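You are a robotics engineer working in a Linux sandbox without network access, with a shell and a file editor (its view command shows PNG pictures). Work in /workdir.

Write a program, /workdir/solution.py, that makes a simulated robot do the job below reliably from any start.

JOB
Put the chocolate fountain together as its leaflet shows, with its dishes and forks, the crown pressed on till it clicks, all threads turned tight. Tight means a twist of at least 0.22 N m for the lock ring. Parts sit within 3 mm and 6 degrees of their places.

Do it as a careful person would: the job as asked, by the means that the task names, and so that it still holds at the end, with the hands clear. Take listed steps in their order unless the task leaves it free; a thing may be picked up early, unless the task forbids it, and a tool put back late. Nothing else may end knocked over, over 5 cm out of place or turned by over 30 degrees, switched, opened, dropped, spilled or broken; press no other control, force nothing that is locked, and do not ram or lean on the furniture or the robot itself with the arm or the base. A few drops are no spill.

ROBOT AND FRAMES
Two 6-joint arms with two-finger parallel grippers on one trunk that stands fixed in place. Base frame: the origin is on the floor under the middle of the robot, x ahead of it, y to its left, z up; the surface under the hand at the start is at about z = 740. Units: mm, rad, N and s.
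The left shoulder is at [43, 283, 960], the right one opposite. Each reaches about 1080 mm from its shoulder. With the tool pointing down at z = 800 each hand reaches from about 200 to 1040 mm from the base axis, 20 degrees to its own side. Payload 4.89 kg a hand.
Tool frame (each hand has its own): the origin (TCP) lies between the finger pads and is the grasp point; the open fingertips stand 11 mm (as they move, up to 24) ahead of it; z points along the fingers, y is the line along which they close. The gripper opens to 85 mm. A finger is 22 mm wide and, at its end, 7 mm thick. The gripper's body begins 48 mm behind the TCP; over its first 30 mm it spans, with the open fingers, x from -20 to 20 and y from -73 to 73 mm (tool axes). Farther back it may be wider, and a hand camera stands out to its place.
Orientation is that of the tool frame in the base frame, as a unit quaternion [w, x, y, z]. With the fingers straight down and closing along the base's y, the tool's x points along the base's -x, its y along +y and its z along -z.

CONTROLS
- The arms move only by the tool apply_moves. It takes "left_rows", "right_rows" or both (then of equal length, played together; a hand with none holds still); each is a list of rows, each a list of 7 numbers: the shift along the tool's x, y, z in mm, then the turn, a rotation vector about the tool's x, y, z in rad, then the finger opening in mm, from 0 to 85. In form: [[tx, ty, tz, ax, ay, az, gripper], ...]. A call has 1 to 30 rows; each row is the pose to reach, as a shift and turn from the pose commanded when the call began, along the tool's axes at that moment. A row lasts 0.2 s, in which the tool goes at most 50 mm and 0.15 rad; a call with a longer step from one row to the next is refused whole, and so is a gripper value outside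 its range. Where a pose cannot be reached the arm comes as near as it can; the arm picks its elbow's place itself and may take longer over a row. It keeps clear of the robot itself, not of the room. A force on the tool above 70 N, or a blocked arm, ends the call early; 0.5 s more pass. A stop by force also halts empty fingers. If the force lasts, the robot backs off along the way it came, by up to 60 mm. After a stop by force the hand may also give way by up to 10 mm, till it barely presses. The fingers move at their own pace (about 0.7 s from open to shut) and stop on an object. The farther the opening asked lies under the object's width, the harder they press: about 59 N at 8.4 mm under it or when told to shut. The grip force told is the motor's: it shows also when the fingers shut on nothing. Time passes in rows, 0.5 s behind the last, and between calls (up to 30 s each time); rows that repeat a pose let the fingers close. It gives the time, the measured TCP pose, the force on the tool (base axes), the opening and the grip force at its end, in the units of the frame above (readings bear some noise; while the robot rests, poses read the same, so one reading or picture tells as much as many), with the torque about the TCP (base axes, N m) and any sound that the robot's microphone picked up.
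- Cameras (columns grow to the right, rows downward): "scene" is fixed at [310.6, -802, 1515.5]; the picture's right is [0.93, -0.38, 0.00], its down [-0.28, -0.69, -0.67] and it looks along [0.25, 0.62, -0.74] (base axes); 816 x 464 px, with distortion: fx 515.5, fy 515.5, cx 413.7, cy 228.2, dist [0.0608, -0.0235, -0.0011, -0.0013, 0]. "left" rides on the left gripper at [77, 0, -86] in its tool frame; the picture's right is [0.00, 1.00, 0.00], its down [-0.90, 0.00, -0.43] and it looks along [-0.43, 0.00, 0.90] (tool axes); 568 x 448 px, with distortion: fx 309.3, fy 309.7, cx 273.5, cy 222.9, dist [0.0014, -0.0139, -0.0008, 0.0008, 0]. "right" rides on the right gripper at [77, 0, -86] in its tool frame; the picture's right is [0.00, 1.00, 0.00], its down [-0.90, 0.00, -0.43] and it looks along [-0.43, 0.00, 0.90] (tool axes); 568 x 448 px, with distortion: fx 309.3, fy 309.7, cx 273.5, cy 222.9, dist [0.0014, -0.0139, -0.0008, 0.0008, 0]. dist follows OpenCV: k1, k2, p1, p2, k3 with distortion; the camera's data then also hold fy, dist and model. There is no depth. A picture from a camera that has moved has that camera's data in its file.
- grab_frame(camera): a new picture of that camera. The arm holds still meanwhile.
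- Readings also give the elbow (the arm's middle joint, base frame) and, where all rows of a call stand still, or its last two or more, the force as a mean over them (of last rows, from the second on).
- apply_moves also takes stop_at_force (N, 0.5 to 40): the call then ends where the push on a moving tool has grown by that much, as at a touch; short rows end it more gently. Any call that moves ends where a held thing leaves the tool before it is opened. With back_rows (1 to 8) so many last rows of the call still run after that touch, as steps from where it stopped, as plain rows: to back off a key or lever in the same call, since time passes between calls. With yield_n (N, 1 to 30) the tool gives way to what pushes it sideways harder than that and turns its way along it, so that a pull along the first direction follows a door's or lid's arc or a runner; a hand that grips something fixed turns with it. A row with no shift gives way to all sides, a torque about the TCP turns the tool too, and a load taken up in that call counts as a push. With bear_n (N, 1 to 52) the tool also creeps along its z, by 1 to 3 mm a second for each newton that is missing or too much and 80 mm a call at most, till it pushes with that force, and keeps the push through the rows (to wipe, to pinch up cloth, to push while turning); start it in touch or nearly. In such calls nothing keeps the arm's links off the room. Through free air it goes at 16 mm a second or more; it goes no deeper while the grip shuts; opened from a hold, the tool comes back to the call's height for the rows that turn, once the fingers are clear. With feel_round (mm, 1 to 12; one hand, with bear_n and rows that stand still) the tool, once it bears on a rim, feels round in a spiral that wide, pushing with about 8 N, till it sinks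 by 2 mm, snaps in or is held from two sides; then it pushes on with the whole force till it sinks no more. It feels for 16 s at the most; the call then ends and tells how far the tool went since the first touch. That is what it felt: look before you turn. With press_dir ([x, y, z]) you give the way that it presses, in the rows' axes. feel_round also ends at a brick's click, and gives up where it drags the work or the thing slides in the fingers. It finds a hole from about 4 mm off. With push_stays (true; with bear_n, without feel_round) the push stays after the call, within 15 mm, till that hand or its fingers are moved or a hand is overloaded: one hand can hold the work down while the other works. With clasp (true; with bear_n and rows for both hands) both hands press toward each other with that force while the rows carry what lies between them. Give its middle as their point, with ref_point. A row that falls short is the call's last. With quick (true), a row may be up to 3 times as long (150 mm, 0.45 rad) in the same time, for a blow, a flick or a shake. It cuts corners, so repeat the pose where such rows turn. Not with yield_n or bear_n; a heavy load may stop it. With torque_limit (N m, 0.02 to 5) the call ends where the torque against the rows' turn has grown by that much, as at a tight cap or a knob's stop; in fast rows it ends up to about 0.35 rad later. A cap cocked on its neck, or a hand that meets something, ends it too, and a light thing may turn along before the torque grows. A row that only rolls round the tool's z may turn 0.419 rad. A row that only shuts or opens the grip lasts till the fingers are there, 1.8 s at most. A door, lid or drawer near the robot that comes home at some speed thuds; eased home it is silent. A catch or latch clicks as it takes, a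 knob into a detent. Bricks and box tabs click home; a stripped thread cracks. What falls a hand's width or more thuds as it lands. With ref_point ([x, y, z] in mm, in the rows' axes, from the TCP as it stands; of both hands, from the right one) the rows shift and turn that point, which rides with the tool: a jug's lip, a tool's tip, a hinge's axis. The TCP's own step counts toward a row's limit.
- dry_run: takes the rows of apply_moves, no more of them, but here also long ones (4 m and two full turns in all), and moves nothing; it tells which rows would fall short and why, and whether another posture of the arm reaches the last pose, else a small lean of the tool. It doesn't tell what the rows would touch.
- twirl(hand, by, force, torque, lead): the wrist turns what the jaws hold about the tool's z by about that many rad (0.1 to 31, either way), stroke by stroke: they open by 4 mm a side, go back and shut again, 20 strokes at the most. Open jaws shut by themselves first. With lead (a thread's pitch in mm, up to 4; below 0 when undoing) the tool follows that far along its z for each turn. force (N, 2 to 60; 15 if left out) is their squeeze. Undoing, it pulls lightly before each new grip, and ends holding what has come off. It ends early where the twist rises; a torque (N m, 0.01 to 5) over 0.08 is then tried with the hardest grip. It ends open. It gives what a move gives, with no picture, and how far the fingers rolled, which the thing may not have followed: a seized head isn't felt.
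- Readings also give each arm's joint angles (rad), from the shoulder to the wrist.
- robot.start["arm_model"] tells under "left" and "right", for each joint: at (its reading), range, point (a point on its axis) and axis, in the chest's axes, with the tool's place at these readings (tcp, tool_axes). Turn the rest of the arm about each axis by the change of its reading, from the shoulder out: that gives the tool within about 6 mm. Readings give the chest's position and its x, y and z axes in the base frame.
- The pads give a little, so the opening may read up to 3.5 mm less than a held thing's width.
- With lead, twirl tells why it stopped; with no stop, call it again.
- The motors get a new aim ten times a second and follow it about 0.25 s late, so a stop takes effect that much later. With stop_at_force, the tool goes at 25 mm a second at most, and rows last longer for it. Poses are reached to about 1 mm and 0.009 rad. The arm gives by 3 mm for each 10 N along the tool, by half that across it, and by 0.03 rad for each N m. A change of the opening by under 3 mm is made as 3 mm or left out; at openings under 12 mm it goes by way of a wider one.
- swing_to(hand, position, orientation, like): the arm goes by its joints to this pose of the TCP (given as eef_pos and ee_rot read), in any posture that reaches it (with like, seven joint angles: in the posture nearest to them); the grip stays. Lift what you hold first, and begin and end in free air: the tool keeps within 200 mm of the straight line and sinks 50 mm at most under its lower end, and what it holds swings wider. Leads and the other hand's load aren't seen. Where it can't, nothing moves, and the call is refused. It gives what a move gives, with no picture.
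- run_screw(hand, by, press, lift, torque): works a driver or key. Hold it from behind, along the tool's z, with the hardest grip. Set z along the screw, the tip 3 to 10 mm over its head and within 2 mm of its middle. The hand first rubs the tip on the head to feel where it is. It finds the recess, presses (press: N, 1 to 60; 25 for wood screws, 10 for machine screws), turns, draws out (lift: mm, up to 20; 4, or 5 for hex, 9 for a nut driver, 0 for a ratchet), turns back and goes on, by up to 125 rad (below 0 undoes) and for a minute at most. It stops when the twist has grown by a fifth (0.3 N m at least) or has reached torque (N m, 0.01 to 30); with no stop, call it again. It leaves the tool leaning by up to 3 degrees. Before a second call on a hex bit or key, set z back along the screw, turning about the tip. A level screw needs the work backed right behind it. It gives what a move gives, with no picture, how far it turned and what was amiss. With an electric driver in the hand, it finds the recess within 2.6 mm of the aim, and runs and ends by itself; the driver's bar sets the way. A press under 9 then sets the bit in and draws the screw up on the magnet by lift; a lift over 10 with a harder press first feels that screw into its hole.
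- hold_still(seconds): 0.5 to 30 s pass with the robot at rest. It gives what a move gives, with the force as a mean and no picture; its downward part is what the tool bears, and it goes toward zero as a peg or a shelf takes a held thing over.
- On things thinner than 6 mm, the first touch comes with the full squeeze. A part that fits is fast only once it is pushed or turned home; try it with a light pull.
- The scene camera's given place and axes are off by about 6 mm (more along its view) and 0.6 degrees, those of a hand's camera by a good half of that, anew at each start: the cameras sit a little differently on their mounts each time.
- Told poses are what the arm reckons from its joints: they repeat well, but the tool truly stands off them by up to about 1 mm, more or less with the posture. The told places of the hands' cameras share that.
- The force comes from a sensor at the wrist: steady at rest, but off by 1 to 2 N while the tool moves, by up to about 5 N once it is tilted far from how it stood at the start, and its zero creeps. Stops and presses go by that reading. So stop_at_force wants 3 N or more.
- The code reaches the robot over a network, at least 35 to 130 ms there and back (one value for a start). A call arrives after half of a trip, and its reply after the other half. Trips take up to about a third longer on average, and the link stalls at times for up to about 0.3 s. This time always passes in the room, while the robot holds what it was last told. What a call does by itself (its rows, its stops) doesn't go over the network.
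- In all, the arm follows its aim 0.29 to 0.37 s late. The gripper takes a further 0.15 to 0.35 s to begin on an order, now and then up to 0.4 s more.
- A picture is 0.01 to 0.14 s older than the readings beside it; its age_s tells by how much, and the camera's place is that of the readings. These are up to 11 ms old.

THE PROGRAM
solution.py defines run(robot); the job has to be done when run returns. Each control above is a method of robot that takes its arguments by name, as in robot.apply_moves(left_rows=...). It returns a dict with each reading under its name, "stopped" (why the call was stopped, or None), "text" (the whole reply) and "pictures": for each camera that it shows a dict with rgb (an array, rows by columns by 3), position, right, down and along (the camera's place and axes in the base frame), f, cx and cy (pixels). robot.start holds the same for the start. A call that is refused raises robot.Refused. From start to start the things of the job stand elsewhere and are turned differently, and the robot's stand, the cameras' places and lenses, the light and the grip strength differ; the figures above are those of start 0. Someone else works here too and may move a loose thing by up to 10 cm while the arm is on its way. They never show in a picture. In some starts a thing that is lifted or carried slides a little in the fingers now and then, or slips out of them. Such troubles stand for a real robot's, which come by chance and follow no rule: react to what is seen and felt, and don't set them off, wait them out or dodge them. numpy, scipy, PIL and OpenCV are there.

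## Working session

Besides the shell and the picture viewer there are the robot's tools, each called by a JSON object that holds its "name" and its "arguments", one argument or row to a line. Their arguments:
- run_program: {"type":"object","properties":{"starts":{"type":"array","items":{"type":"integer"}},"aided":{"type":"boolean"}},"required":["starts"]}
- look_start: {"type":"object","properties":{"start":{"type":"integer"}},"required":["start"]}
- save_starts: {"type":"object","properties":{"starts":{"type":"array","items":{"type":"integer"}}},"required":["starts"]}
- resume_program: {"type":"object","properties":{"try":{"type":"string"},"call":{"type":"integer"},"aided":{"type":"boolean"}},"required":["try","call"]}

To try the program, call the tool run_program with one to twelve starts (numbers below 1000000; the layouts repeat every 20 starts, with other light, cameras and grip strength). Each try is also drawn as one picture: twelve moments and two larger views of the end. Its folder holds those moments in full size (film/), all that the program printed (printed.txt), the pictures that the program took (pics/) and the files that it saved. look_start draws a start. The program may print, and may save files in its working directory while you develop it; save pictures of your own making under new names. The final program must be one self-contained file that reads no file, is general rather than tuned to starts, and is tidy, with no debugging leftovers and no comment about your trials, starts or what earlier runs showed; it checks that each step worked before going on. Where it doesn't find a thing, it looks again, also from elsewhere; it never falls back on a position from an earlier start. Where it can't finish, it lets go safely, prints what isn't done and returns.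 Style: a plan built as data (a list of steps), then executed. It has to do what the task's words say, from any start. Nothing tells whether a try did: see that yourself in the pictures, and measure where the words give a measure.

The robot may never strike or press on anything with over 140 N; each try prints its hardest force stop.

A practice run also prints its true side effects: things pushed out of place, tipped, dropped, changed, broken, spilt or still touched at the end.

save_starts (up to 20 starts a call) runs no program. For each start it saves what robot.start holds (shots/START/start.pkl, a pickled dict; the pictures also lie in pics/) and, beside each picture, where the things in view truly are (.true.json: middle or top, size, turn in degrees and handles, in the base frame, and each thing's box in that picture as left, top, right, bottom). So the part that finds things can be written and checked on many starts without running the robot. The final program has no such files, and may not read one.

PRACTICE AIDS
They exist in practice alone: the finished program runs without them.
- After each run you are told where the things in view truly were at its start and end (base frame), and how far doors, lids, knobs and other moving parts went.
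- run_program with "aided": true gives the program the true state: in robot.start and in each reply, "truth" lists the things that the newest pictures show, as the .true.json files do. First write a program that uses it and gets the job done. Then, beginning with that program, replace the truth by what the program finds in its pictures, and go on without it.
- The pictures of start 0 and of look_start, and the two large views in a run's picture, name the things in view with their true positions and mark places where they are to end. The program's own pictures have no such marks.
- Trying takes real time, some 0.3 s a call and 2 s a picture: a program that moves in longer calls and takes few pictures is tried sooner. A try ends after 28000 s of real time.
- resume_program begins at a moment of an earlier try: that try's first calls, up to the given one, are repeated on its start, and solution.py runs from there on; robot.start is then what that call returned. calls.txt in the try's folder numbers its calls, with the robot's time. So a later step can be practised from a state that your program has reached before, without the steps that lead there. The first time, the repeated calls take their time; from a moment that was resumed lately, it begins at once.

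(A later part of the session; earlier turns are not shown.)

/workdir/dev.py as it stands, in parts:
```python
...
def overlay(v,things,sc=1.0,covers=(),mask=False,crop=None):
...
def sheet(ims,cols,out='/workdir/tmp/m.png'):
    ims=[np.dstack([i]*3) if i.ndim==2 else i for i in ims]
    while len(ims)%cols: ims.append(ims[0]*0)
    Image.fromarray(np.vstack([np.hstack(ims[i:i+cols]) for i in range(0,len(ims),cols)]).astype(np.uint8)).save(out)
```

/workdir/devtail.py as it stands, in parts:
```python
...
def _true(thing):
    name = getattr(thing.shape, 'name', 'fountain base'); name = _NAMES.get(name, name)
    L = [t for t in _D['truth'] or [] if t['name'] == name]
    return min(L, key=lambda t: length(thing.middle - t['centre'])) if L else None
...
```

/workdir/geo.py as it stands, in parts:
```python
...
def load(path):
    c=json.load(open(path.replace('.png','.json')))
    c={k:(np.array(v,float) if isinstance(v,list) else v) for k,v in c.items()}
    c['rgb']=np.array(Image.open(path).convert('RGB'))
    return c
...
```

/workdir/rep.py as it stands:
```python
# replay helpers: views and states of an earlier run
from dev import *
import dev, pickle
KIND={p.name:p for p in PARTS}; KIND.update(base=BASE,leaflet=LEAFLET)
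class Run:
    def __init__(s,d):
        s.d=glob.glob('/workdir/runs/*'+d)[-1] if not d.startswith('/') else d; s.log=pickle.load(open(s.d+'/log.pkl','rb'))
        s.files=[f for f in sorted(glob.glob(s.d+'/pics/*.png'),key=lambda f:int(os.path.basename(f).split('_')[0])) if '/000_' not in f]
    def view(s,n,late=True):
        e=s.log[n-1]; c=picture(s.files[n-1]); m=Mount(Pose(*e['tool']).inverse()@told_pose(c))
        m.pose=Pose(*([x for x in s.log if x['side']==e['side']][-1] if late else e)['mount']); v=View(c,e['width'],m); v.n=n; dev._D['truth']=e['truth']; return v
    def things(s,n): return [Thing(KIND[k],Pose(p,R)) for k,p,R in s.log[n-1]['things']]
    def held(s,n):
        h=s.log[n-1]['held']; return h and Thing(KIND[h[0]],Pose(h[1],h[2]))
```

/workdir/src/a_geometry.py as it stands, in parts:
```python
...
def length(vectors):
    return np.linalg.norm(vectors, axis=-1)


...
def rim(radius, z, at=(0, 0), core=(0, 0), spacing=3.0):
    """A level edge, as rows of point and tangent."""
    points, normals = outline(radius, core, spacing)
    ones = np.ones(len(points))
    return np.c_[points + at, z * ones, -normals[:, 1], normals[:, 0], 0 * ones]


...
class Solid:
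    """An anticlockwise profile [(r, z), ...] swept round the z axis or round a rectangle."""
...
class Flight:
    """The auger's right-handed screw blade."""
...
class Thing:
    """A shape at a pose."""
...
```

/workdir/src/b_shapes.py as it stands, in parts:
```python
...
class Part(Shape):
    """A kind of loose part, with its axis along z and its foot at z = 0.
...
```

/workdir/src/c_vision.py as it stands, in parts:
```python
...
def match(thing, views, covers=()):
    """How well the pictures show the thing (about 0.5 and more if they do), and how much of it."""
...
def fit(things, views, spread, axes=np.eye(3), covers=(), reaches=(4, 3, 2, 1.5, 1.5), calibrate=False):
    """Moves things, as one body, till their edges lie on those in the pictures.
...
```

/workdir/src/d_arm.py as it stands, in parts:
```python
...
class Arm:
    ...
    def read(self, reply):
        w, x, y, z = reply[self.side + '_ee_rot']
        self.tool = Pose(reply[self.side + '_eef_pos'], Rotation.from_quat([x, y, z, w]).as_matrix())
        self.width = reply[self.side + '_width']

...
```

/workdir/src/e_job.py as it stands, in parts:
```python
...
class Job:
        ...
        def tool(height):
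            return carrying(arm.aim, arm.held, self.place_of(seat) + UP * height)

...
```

View /workdir/runs/015_start210/film.png

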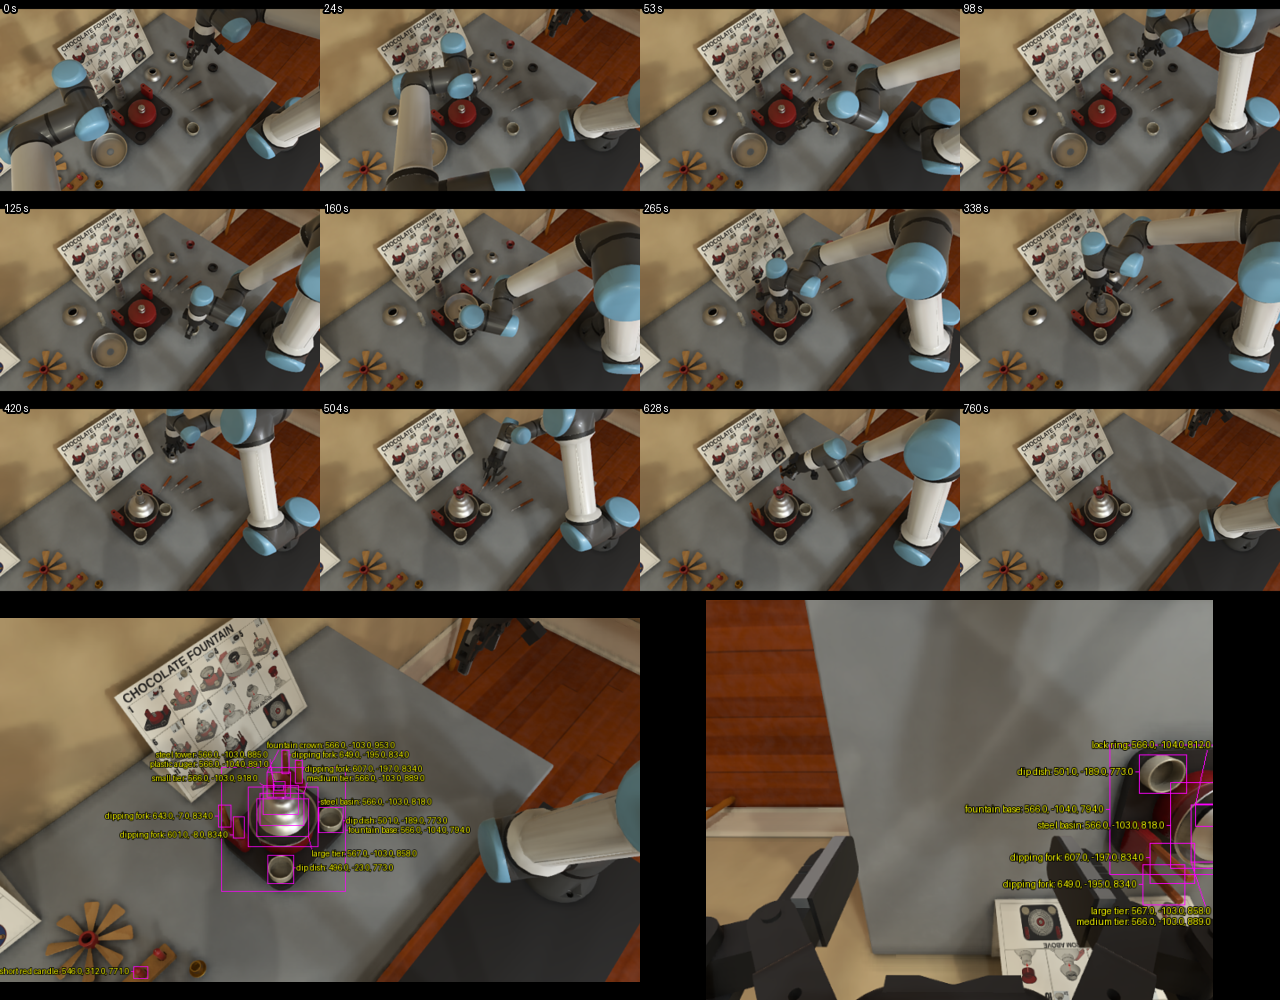

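```bash
cd /workdir && sed -n 183,217p runs/015_start210/printed.txt | cut -c1-250; sed -n 124,140p runs/015_start206/printed.txt | cut -c1-220; grep -h "load " runs/015*/printed.txt | awk -F'moved' '{print $2}' | python3 -c "
import sys,re,numpy as np
for l in sys.stdin:
    v=[float(x) for x in re.findall(r'-?\d+\.?\d*',l)]
    if np.linalg.norm(v[:3])>2.8 or np.linalg.norm(v[3:6])>2.5: print(l.rstrip())"
```

```text
    said t=550 [583.    1.9 883.3] w 12.5 F [-2.0, -0.6, 3.6] ['stopped in row 18 (right hand): the force on the tool changed by as much as was asked; ']
    down [1.4 0.  0.2]
    down [1.4 0.  0.2]
    check fork 0.57 0.74 [ 1.5 -0.2 -0.7] 0.3 | err [ 0.6  0.1 -0.7] tilt 0 0.3 #70
done: fork 2 into its holder
    choice 0.33 right [ 565.7 -364.6  746.3] [-1.6 -0.8 -0. ]
    sight fork [(0.28, array([ 0.8, -0.3,  0. ])), (0.24, array([ -2.3, -55.8,   0. ])), (0.11, array([ 12.5, -54.4,   0. ]))] #71
    sight fork [(0.39, array([-1.3,  0.1, -0. ])), (0.24, array([ -3.3, -55.3,   0. ])), (0.13, array([-17.2, -53. ,   0. ]))] #72
    grip 12.5 [ 3.6 -0.   0.5]
    load [0.46, 0.45, 0.44, 0.43, 0.42] moved [ 0.4 -2.4  1.2] [ 0.3 -0.  -0.3] | err [-0.3  0.8 -0.9] tilt 3 0.4 #73
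    fountain 0.59 0.1 [-0.5 -0.3  0. ] -0.0
    said t=577 [ 628.7 -202.8  938.2] w 12.5 F [-1.6, -0.2, 2.0] ['stopped in row 6 (right hand): the force on the tool changed by as much as was asked; ']
    down [ 0.1 -0.1 55.8]
    said t=595 [ 629.3 -203.   935.2] w 12.5 F [-2.2, 1.2, 8.1] ['the right tool went since the first touch: [0.9, -0.2, -2.8]']
    said t=596 [ 629.4 -202.5  934.1] w 12.5 F [-1.8, -0.3, 0.9] ['stopped in row 3 (right hand): the force on the tool changed by as much as was asked; ']
    down [ 0.8  0.4 51.7]
    load [0.25, 0.53, 0.59, 0.37, 0.56] moved [-2.8 -1.3 -3.8] [ 1. -0. -1.] | err [ 0.4  1.2 -0.4] tilt 3 1.6 #74
    fountain 0.55 0.11 [0.1 0.4 0. ] 0.1
    load [0.61, 0.59, 0.53, 0.52, 0.38] moved [ 0.2 -0.4 -0.3] [ 0.3  0.  -0.3] | err [0.2 1.3 0.2] tilt 1 0.3 #75
    fountain 0.55 0.12 [ 0.1 -0.2  0. ] 0.1
    said t=605 [ 630.7 -203.   933.5] w 12.5 F [-1.6, -0.1, 2.7] ['stopped in row 6 (right hand): the force on the tool changed by as much as was asked; ']
    down [-0.1  0.9 55.9]
    said t=622 [ 630.2 -204.6  930.5] w 12.5 F [-0.9, 1.2, 9.0] ['the right tool went since the first touch: [-0.5, -1.3, -3.0]']
    said t=623 [ 630.1 -204.6  929.9] w 12.5 F [-1.7, -0.1, 0.7] ['stopped in row 3 (right hand): the force on the tool changed by as much as was asked; ']
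    down [-0.3 -1.  52.3]
    load [0.26, 0.59, 0.51, 0.58, 0.51] moved [-3.1  0.7 -3.2] [-0.2 -0.   0.3] | err [ 1.1  1.6 -0.5] tilt 2 0.3 #76
    fountain 0.57 0.11 [0.3 0.1 0. ] -0.0
    said t=630 [ 631.4 -203.4  929. ] w 12.5 F [-1.7, -0.6, 3.0] ['stopped in row 6 (right hand): the force on the tool changed by as much as was asked; ']
    down [-0.4 -0.  55.7]
    said t=647 [ 630.9 -202.9  926.2] w 12.5 F [-1.6, -1.0, 8.9] ['the right tool went since the first touch: [0.0, 0.6, -2.8]']
    said t=648 [ 631.2 -202.7  925.1] w 12.5 F [-1.7, -0.2, 0.4] ['stopped in row 3 (right hand): the force on the tool changed by as much as was asked; ']
    down [-0.3  0.5 51.8]
  the fork does not go onto its seat
    said t=661 [ 563.6 -404.4  767.7] w 12.5 F [0.9, -0.8, 1.2] ['stopped in row 17 (right hand): the force on the tool changed by as much as was asked; ']
    found fork 0.34 [ 563.8 -370.3  746.3] 1.57 | err [-0.2  0.7  0.3] tilt 90 90.0
    check large tier 0.57 0.43 [ 0.6 -0.3 -0.6] 0.4 | err [ 0.8 -0.3 -0.6] tilt 0 0.4 #48
done: large tier onto the tower
    choice 2.07 right [ 758.4 -378.5  756. ] [-0.5  0.8  0. ]
    sight medium tier [(0.36, array([-0.6,  0.7,  0. ])), (0.07, array([ 21.2, -21.1,   0. ])), (0.04, array([-22.6,  30.1,   0. ]))] #49
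    sight medium tier [(0.33, array([-0.1,  0.2, -0. ])), (0.08, array([ 30.1, -19.3,   0. ])), (0.04, array([-21.6,  28.1,   0. ]))] #50
    grip 42.2 [-0.6  0.8  0.7]
    said t=405 [ 706.3 -265.8  918.1] w 33.3 F [0.0, -0.1, 0.6] ['stopped in row 5 (right hand): the held thing left the tool; the commanded pose is now the measured one']
  the medium tier slipped out of the fingers
    found medium tier 0.39 [ 737.4 -318.1  756. ] 0.0 | err [-0.6 -0.1 -0. ] tilt 0 0.0
    choice 1.66 right [ 737.4 -318.1  756. ] [-0.3  0.8 -0. ]
    sight medium tier [(0.31, array([-0.5,  0.9, -0. ]))] #53
    sight medium tier [(0.36, array([ 0.2,  0.1, -0. ]))] #54
    grip 41.6 [-0.5 -0.   0.2]
    load [0.54, 0.51, 0.52, 0.51, 0.51] moved [-0.5 -0.2  0.9] [ 0.   0.2 -0. ] | err [-0.8 -0.3 -0.5] tilt 0 0.2 #55
    fountain 0.68 0.16 [-1.4  0.1 -0. ] -0.1
    said t=438 [636.6 -95.8 918.5] w 41.6 F [-0.7, -0.1, 0.9] ['stopped in row 24 (right hand): the force on the tool changed by as much as was asked; ']
    down [ 0.8  0.3 -0.5]
 [ 6.3 -0.1  0.6] [ 0.7 -0.1  0.1] | err [-0.2  1.  -0.6] tilt 1 0.6 #29
 [-2.   0.   2.2] [-0.  -0.3  0. ] | err [-0.5  0.7 -1.8] tilt 0 0.1 #34
 [-0.3 -2.1  3. ] [ 0.2 -0.  -0.2] | err [-1.4  0.3 -0.8] tilt 3 0.2 #81
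 [1.  0.9 6.6] [-0.2 -2.5  0.4] | err [ 0.8  0.2 -1.2] tilt 3 2.5 #27
 [-1.  -0.1 -0. ] [-0.  -3.3 -0. ] | err [-0.   0.2 -0. ] tilt 0 3.5 #32
 [-2.1  0.2  1.7] [ 0.2 -3.2  0. ] | err [ 1.8  0.2 -1.7] tilt 0 3.3 #31
 [-3.7  1.   2.1] [-0.1 -0.4 -1.2] | err [ 0.1  0.7 -1.6] tilt 1 0.1 #29
 [-1.9  0.   2.1] [ 0.1 -1.4 -0. ] | err [ 1.2  0.8 -1.5] tilt 0 1.3 #34
 [-3.3  0.6  0.7] [-0.2 -0.3 -0.3] | err [ 0.1  0.1 -1. ] tilt 1 0.3 #27
 [-2.5  0.2  1.9] [ 0.1 -2.8  0. ] | err [ 0.5  0.4 -2.3] tilt 0 2.9 #32
 [-4.   0.2  1.8] [-0.4 -0.8 -0. ] | err [ 1.8 -1.1 -3.7] tilt 2 0.8 #59
 [-2.8 -1.3 -3.8] [ 1. -0. -1.] | err [ 0.4  1.2 -0.4] tilt 3 1.6 #74
 [-3.1  0.7 -3.2] [-0.2 -0.   0.3] | err [ 1.1  1.6 -0.5] tilt 2 0.3 #76
 [-5.1 -0.3  0.7] [-0.3  0.3  1. ] | err [-0.1 -1.5 -0.8] tilt 0 0.1 #27
```

```bash
cd /workdir && grep -c "first touch" runs/01[345]*/printed.txt; cat > tmp/t18.py <<'E'
import pickle,glob,sys,numpy as np
for d in sorted(sum((glob.glob('/workdir/runs/'+a) for a in sys.argv[1:]),[])):
    L=pickle.load(open(d+'/log.pkl','rb')); seen={}
    for e in L:
        for t in e['truth'] or []:
            c=np.array(t['centre'])
            if c[2]>815 or (t['name']=='dip dish' and c[2]>765) or (t['name']=='lock ring' and c[2]>765): continue
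            P=seen.setdefault(t['name'],[])
            if all(np.linalg.norm(c-p[0])>4 for p in P): P.append((c,e['n']))
    print(d[-12:],[(k,[(p[0][:2].tolist(),p[1]) for p in v]) for k,v in seen.items() if len(v)>{'dip dish':2,'dipping fork':4}.get(k,1) and 'candle' not in k and 'pyramid' not in k])
E
python3 tmp/t18.py '01[345]*' | cut -c1-600; cat runs/015_start210/calls.txt | sed -n '285,296p' | cut -c1-200
```

```text
runs/013_start200/printed.txt:0
runs/014_start201/printed.txt:1
runs/014_start202/printed.txt:2
runs/014_start203/printed.txt:4
runs/014_start204/printed.txt:1
runs/015_start205/printed.txt:0
runs/015_start206/printed.txt:0
runs/015_start207/printed.txt:0
runs/015_start208/printed.txt:1
runs/015_start209/printed.txt:0
runs/015_start210/printed.txt:4
runs/015_start211/printed.txt:0
runs/015_start212/printed.txt:0
013_start200 [('steel basin', [([527.0, 193.0], 1), ([531.0, 194.0], 27)])]
014_start201 [('dipping fork', [([588.0, -242.0], 1), ([687.0, -262.0], 1), ([725.0, -234.0], 1), ([764.0, -259.0], 1), ([806.0, -59.0], 68), ([696.0, -27.0], 85)])]
014_start202 [('dipping fork', [([494.0, -280.0], 1), ([571.0, -343.0], 1), ([629.0, -284.0], 1), ([683.0, -306.0], 1), ([831.0, -92.0], 71), ([661.0, -202.0], 84), ([599.0, -313.0], 84)]), ('fountain crown', [([736.0, -570.0], 1), ([759.0, -472.0], 59)])]
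014_start203 [('dipping fork', [([619.0, -285.0], 1), ([684.0, -278.0], 1), ([728.0, -252.0], 1), ([777.0, -251.0], 1), ([544.0, 88.0], 69), ([666.0, 58.0], 84)])]
014_start204 [('dipping fork', [([523.0, -127.0], 1), ([574.0, -177.0], 1), ([629.0, -177.0], 1), ([673.0, -184.0], 1), ([614.0, -13.0], 67)])]
015_start205 []
015_start206 [('medium tier', [([759.0, -378.0], 1), ([738.0, -318.0], 51)])]
015_start207 []
015_start208 []
015_start209 []
015_start210 [('dipping fork', [([398.0, -343.0], 1), ([504.0, -389.0], 1), ([565.0, -365.0], 1), ([612.0, -308.0], 1), ([564.0, -371.0], 77), ([392.0, -343.0], 85)])]
015_start211 []
015_start212 []
285 714.0 s apply_moves
286 715.4 s apply_moves
287 716.9 s apply_moves
288 717.8 s apply_moves
289 722.4 s apply_moves
290 722.4 s grab_frame
291 726.7 s apply_moves
292 726.8 s grab_frame
293 730.4 s apply_moves
294 730.4 s grab_frame
295 731.6 s apply_moves
296 734.0 s apply_moves
```

```bash
cd /workdir && grep -B6 -A5 "first touch" runs/015_start208/printed.txt | cut -c1-220; grep -B6 -A5 "first touch" runs/015_start210/printed.txt | cut -c1-220 | head -12; grep -h "sight " runs/015*/printed.txt | python3 -c "
import sys,re,collections,numpy as np
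D=collections.defaultdict(list)
for l in sys.stdin:
    m=re.match(r'\s*sight (.*?) \[(.*)',l); h=re.findall(r'\((-?[\d.]+), array\(\[(.*?)\]',m[2])
    h=[(float(a),np.linalg.norm([float(x) for x in b.split(',')])) for a,b in h]
    D[m[1]].append((max([a for a,d in h if d<6]+[0]),max([a for a,d in h if d>=6]+[0])))
for k,v in D.items(): v=np.array(v); print(k,np.sort(v[:,0])[:4],np.median(v[:,0]),'false',np.sort(v[:,1])[-3:])"; grep -h "check " runs/015*/printed.txt | python3 -c "
import sys,re,collections,numpy as np
D=collections.defaultdict(list)
for l in sys.stdin:
    m=re.match(r'\s*check (.*?) (-?[\d.]+) ([\d.]+) \[(.*?)\] ([\d.]+)',l); o=[float(x) for x in m[4].split()]
    D[m[1]].append((float(m[2]),float(m[3]),np.hypot(*o[:2]),o[2],float(m[5])))
for k,v in D.items(): v=np.array(v); print(k,v.min(0).round(2),v.max(0).round(2))"
```

```text
    sight dish [(0.45, array([ 0.1, -0.1, -0. ])), (0.09, array([15.6, -4.3,  0. ])), (0.0, array([-15.2,  22. ,   0. ]))] #22
    grip 54.4 [0.3 0.4 0. ]
    load [0.63, 0.61, 0.6, 0.59, 0.6] moved [ 0.2  0.6 -0.2] [0.  0.1 0. ] | err [-0.6 -0.   0.3] tilt 0 0.2 #23
    fountain 0.54 0.18 [-0.5  0.2 -0. ] -0.1
    said t=134 [ 666.1 -162.6  795.6] w 54.4 F [-0.2, -0.5, -0.8] ['stopped in row 7 (right hand): the force on the tool changed by as much as was asked; ']
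    down [0.8 0.2 6. ]
    said t=140 [ 664.5 -163.8  790.2] w 54.4 F [0.7, 0.3, 0.6] ['the right tool went since the first touch: [-1.8, -0.9, 0.3]', 'stopped in row 3 (right hand): it sank and bears again, or is held from two sides; the comm
    said t=141 [ 664.5 -163.7  790.2] w 54.4 F [0.7, 0.2, -0.3] ['stopped in row 2 (right hand): the force on the tool changed by as much as was asked; ']
    down [-0.4 -0.6  0.6]
    check dish 0.72 1.0 [-0.2 -0.4 -0.1] 0.6 | err [ 0.2 -0.1  0.4] tilt 0 0.6 #24
done: dish 2 into its well
    choice 0.47 left [661.3 156.4 755.7] [-0.5  0.   0.4]
    load [0.43, 0.4, 0.44, 0.42, 0.45] moved [-4.   0.2  1.8] [-0.4 -0.8 -0. ] | err [ 1.8 -1.1 -3.7] tilt 2 0.8 #59
    fountain 0.58 0.44 [-0.1  0.1  0. ] 0.0
    load [0.48, 0.46, 0.41, 0.38, 0.42] moved [-0.1  0.3 -0.1] [-0.5 -0.3 -0. ] | err [ 1.6 -1.  -3.2] tilt 2 0.7 #60
    fountain 0.58 0.44 [-0.1  0.1  0. ] -0.0
    said t=460 [ 564.  -102.3  982.4] w 46.1 F [0.3, 0.4, -0.4] ['stopped in row 7 (right hand): the force on the tool changed by as much as was asked; ']
    down [ 0.3 -0.1  7.2]
    said t=479 [563.9 -99.2 971.9] w 46.1 F [-0.1, -1.4, 9.0] ['the right tool went since the first touch: [-0.5, 2.8, -1.6]']
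    down [ 0.9  2.6 -3.4]
    check crown 0.2 0.94 [ 0.6  2.  -1.8] 0.2 | err [-0.2  2.  -3.8] tilt 0 0.2 #61
done: crown onto the tower
    fountain 0.59 0.47 [-0.  -0.2  0. ] -0.0
    said t=491 [ 565.4 -103.2  990.9] w 33.9 F [0.1, 0.7, 1.0] ['stopped in row 5 (right hand): the force on the tool changed by as much as was asked; ']
dish [0.35 0.37 0.37 0.38] 0.44 false [0.08 0.08 0.09]
basin [0.24 0.24 0.25 0.25] 0.28500000000000003 false [0. 0. 0.]
lock ring [0.26 0.27 0.3  0.3 ] 0.33 false [0.03 0.04 0.05]
auger [0.18 0.22 0.22 0.23] 0.245 false [0.11 0.15 0.16]
tower [0.23 0.24 0.24 0.25] 0.29 false [0.12 0.12 0.15]
large tier [0.24 0.25 0.26 0.27] 0.29 false [0.05 0.07 0.09]
medium tier [0.22 0.24 0.3  0.31] 0.345 false [0.08 0.08 0.09]
small tier [0.25 0.26 0.27 0.27] 0.3 false [0.06 0.07 0.07]
crown [0.2  0.27 0.29 0.31] 0.345 false [0.04 0.04 0.04]
fork [0.22 0.23 0.24 0.26] 0.37 false [0.26 0.26 0.26]
dish [ 0.67  1.    0.14 -1.    0.1 ] [0.76 1.   1.55 0.   0.6 ]
basin [ 0.49  0.79  0.28 -0.5   0.1 ] [0.58 0.82 1.5  0.9  0.8 ]
lock ring [ 0.43  0.76  0.   -0.6   0.1 ] [0.57 0.78 0.67 5.7  0.5 ]
auger [ 0.29  1.    0.   -0.7   0.1 ] [0.41 1.   0.5  0.5  0.4 ]
tower [ 0.42  0.97  0.1  -0.4   0.  ] [0.5  0.98 0.98 0.2  0.2 ]
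large tier [ 0.51  0.36  0.41 -1.1   0.3 ] [0.6  0.46 1.61 0.3  0.9 ]
medium tier [ 0.38  0.52  0.   -0.8   0.5 ] [0.47 0.6  0.99 0.9  1.3 ]
small tier [ 0.36  0.71  0.14 -1.5   0.7 ] [ 0.46  0.78  0.82 -0.5   1.5 ]
crown [ 0.2   0.94  0.1  -1.8   0.2 ] [0.57 0.95 2.09 4.   0.9 ]
fork [ 0.44  0.73  0.63 -1.1   0.2 ] [0.59 0.75 2.02 0.1  0.8 ]
```

```bash
cd /workdir/tmp && cat > t19.py <<'E'
from rep import *
ims=[]
for name in sys.argv[1].split(','):
  for r in sys.argv[2:]:
    R=Run(r)
    n=[n for n in range(17,len(R.log)+1) if R.held(n) and R.held(n).shape.name==name][0]
    v=R.view(n); h=R.held(n); t=Thing(h.shape,v.tool@h.pose); tr=dev._true(t)
    print(r,n,tr['centre']-t.middle,tr['size'],tr['tilt']); t.pose=t.pose+(tr['centre']-t.middle)
    ims.append((overlay(v,[t],2.6,crop=450)/255)**.7*255)
sheet(ims,4)
E
../py t19.py "crown,lock ring" start210 start208 start209 start211
```

```text
start210 59 [ 1.6 -0.7  1.9] [48.0, 48.0, 25.0] 2
start208 58 [-0.3  0.4  0.2] [48.0, 48.0, 25.0] 0
start209 61 [ 0.2 -0.5  0.3] [48.0, 48.0, 25.0] 0
start211 58 [ 0.5 -0.7 -0.6] [48.0, 48.0, 25.0] 0
start210 32 [ 1.6 -0.2  0.4] [52.0, 52.0, 14.0] 0
start208 31 [-0.2  0.4  0.1] [52.0, 52.0, 14.0] 0
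start209 34 [ 0.4 -1.1 -0.5] [52.0, 52.0, 14.0] 0
start211 32 [ 0.7 -0.7 -0.4] [52.0, 52.0, 14.0] 0
```

View /workdir/tmp/m.png

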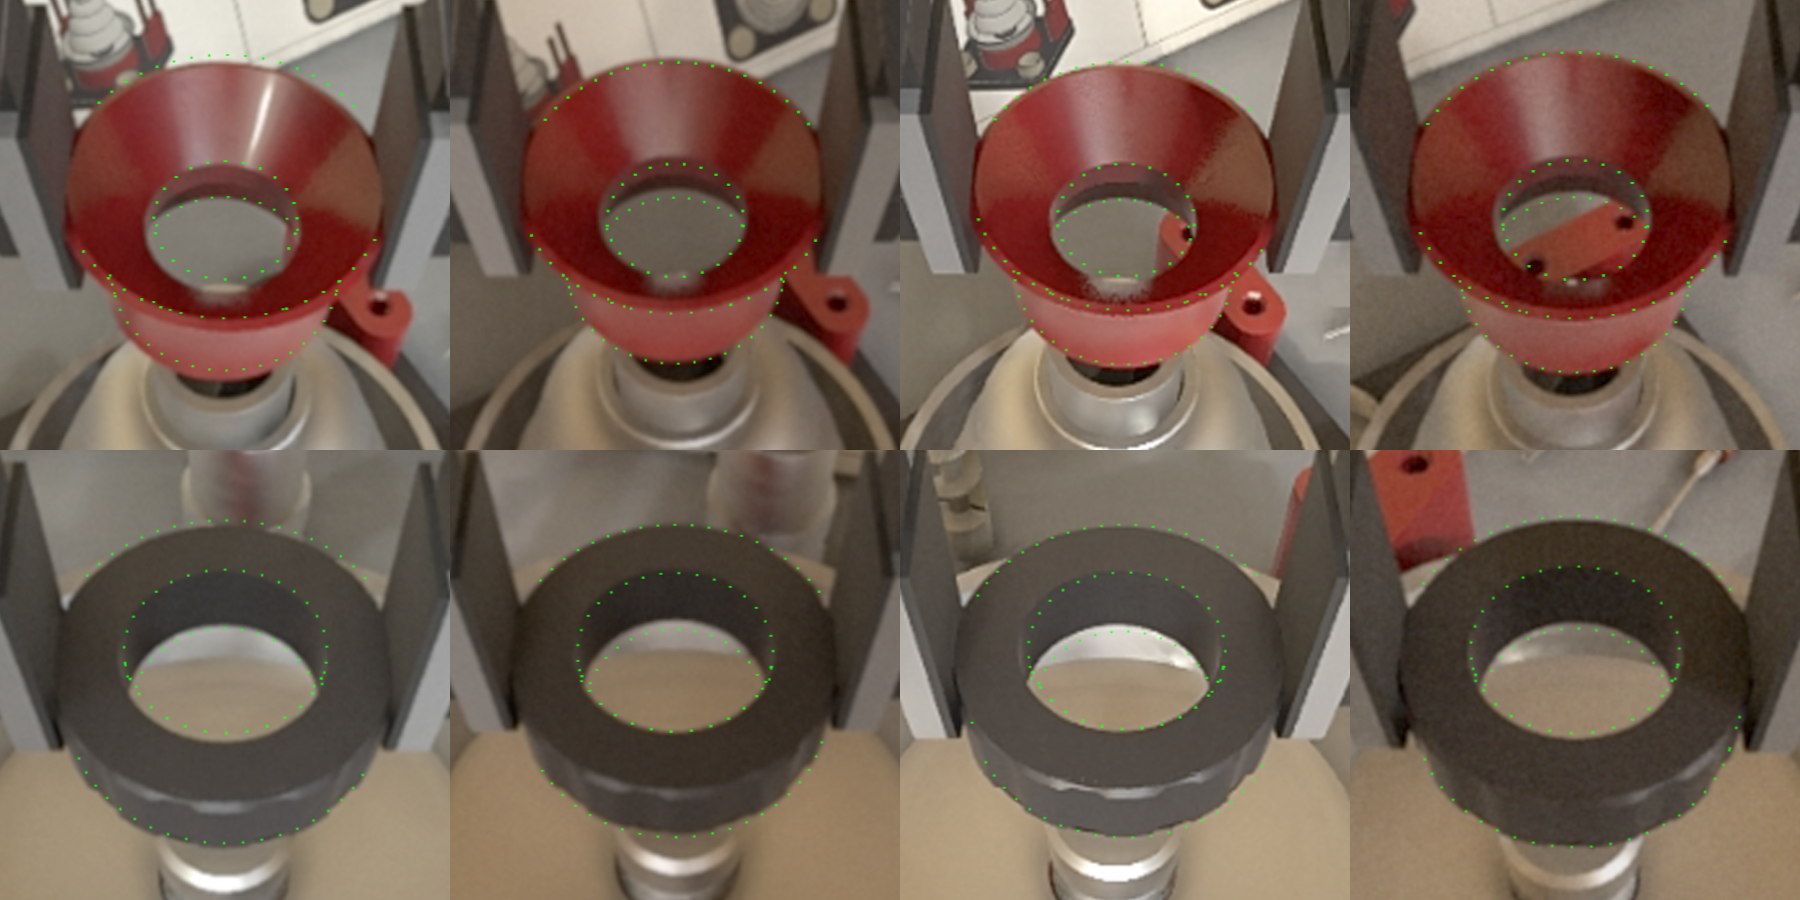

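```bash
cd /workdir/tmp && cat > t20.py <<'E'
from rep import *
def data(name):
    out=[]
    for d in sorted(glob.glob('/workdir/runs/015*')+glob.glob('/workdir/runs/014*')):
        R=Run(d); ns=[n for n in range(17,len(R.log)+1) if R.held(n) and R.held(n).shape.name==name]
        if not ns: continue
        n=ns[0]; V=[R.view(n-2),R.view(n-1)]
        t=min([t for t in R.things(n-1) if getattr(t.shape,'name','')==name],key=lambda t:length(t.middle-V[1].tool.p))
        for v in V: v.rgb=v.tints=None; v.fields=v.fields[:1]
        out.append((V,t.pose))
    return out
def score(shape,D):
    s=0
    for V,pose in D:
        t=Thing(shape,pose); fit([t],V,[2,2,0.3,0,0,0 if shape.name!='auger' else .2],reaches=(3,2,1.5)); s+=match(t,V)[0]
    return s/len(D)
def crown(R,Ri,rh,z1,z0,rs,zs,zt):
    return Part('crown',1,47.6,(12,32),[0],[Solid([(15,0),(rs,0),(rs,zs),(R,zt),(Ri,zt),(rh,z1),(rh,z0),(15,z0)])],[rim(R,zt),rim(rh,z1)],None)
def ring(R,r,c,zt,co):
    return Part('lock ring',1,51,(3,14),[0],[Solid([(r+c,0),(R-co,0),(R,co),(R,zt-co),(R-co,zt),(r+c,zt),(r,zt-c),(r,c)])],[rim(r+c,zt)],None)
def basin(r,r0,R,Ri,zt,ri):
    return Part('basin',1,3,(3,14),[0],[Solid([(r,0),(r0,0),(R,zt),(Ri,zt),(ri,3),(r,3)])],[rim(R,zt),rim(Ri,zt),rim(ri,3),rim(r,3)],None)
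J={'crown':(crown,[23.7,22,12,14.5,12,19.5,17,25]),'lock ring':(ring,[25.7,15.4,.5,14,.6]),'basin':(basin,[15.7,63,76.5,73,31.5,61.3])}
for name in sys.argv[1:]:
    f,x=J[name]; x=np.array(x,float); D=data(name); print(name,'now',score(KIND[name],D)); best=score(f(*x),D); print(best)
    for step in (.8,.4,.2):
        for i in range(len(x)):
            for sg in (1,-1):
                ok=0
                while 1:
                    y=x.copy(); y[i]+=sg*step
                    if y[i]<=0.05: break
                    s=score(f(*y),D)
                    if s<=best+.0005: break
                    x,best,ok=y,s,1
                if ok: break
        print(x,round(best,3),flush=True)
E
(../py t20.py crown > c.txt 2>&1 &); time ../py t20.py "lock ring" basin; cat c.txt
```

```text
lock ring now 0.49169253626951154
0.48214968468437247
[25.7 14.6  0.5 13.2  0.6] 0.519
[25.7 15.   0.5 13.2  0.2] 0.561
[25.7 15.   0.5 13.   0.2] 0.562
basin now 0.4569181542937934
0.39836275747669636
[16.5 63.  76.5 73.  31.5 62.9] 0.432
[16.1 63.  76.5 73.  31.1 62.9] 0.437
[16.1 63.2 76.5 73.2 31.1 62.9] 0.439
crown now 0.5018917034576931
0.5424326259063951
[23.7 21.2 11.2 13.7 11.2 19.5 17.8 25. ] 0.576
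[23.7 21.2 11.2 14.1 11.2 19.5 17.8 25. ] 0.578
[23.7 21.2 11.2 14.1 11.2 19.3 17.8 25. ] 0.58
real	0m27.490s
user	0m26.998s
sys	0m0.375s
```

```bash
cd /workdir/tmp && python3 - <<'E'
s=open('t20.py').read()
s=s.replace("J={","""def ring2(R,r,c,zt,Rb,zb,cb):
    return Part('lock ring',1,51,(3,14),[0],[Solid([(r+cb,0),(Rb,zb),(R,zt),(r+c,zt),(r,zt-c),(r,cb)])],[rim(r+c,zt)],None)
def ring3(R,r,zt,Rb,zb,rb,z0):
    return Part('lock ring',1,51,(3,14),[0],[Solid([(rb,z0-1),(Rb,zb-1),(R,zt),(r,zt)])],[rim(r,zt)],None)
def crown2(R,Ri,rh,z1,z0,rs,zs,zt,zb):
    return Part('crown',1,47.6,(12,32),[0],[Solid([(15,0),(rs,zb),(rs,zs),(R,zt),(Ri,zt),(rh,z1),(rh,z0),(15,z0)])],[rim(R,zt),rim(rh,z1)],None)
def auger(r,z,R,lo,hi,rs):
    return Part('auger',1,21,(1,2),[0],[Solid([(0,0),(r,0),(r,z),(rs,z),(rs,114),(0,114)]),Flight(R,16,lo,hi,2)],[rim(r,z)],None)
J={'lock ring2':(ring2,[25.7,15,.5,13,25.7,.5,.5]),'lock ring3':(ring3,[25.7,15.3,13.4,25.7,1,15.3,1]),'crown2':(crown2,[23.7,22.5,11.8,15,12,19.3,17.8,24.8,.3]),'auger':(auger,[10.5,16,11,19,104,4.5]),""")
s=s.replace("D=data(name); print(name,'now',score(KIND[name],D))","name=name.rstrip('23'); D=data(name); print(name,'now',score(KIND[name],D))")
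open('t20.py','w').write(s)
E
(../py t20.py crown2 auger > c.txt 2>&1 &); time ../py t20.py "lock ring2" "lock ring3"; sleep 20; cat c.txt
```

```text
lock ring now 0.49169253626951154
0.5461066668529344
[25.7 15.   0.5 13.  25.7  0.5  1.3] 0.555
[25.7 15.   0.1 13.  25.7  0.5  1.3] 0.561
[25.5 15.   0.3 13.4 25.7  0.5  1.3] 0.581
lock ring now 0.49169253626951154
0.538610160198261
[24.9 15.3 13.4 25.7  1.  15.3  1.8] 0.552
[25.3 15.3 13.4 25.7  1.4 15.3  1.8] 0.579
[25.3 15.3 13.4 25.7  1.4 15.3  1.8] 0.579
crown now 0.5018917034576931
0.5618910607184949
[23.7 20.9 11.8 15.  10.4 19.3 18.6 24.8  0.3] 0.596
[23.7 20.9 11.8 15.  10.  19.3 18.6 24.8  0.3] 0.598
[23.7 21.1 11.8 15.  10.  19.5 18.6 24.8  0.3] 0.603
auger now 0.35365677014476193
0.35365677014476193
[ 10.5  15.2  11.   19.  104.8   3.7] 0.367
[ 10.5  15.2  11.   19.  104.8   3.7] 0.367
[ 10.7  15.2  11.   19.2 104.8   3.7] 0.372
real	0m20.437s
user	0m19.969s
sys	0m0.355s
```

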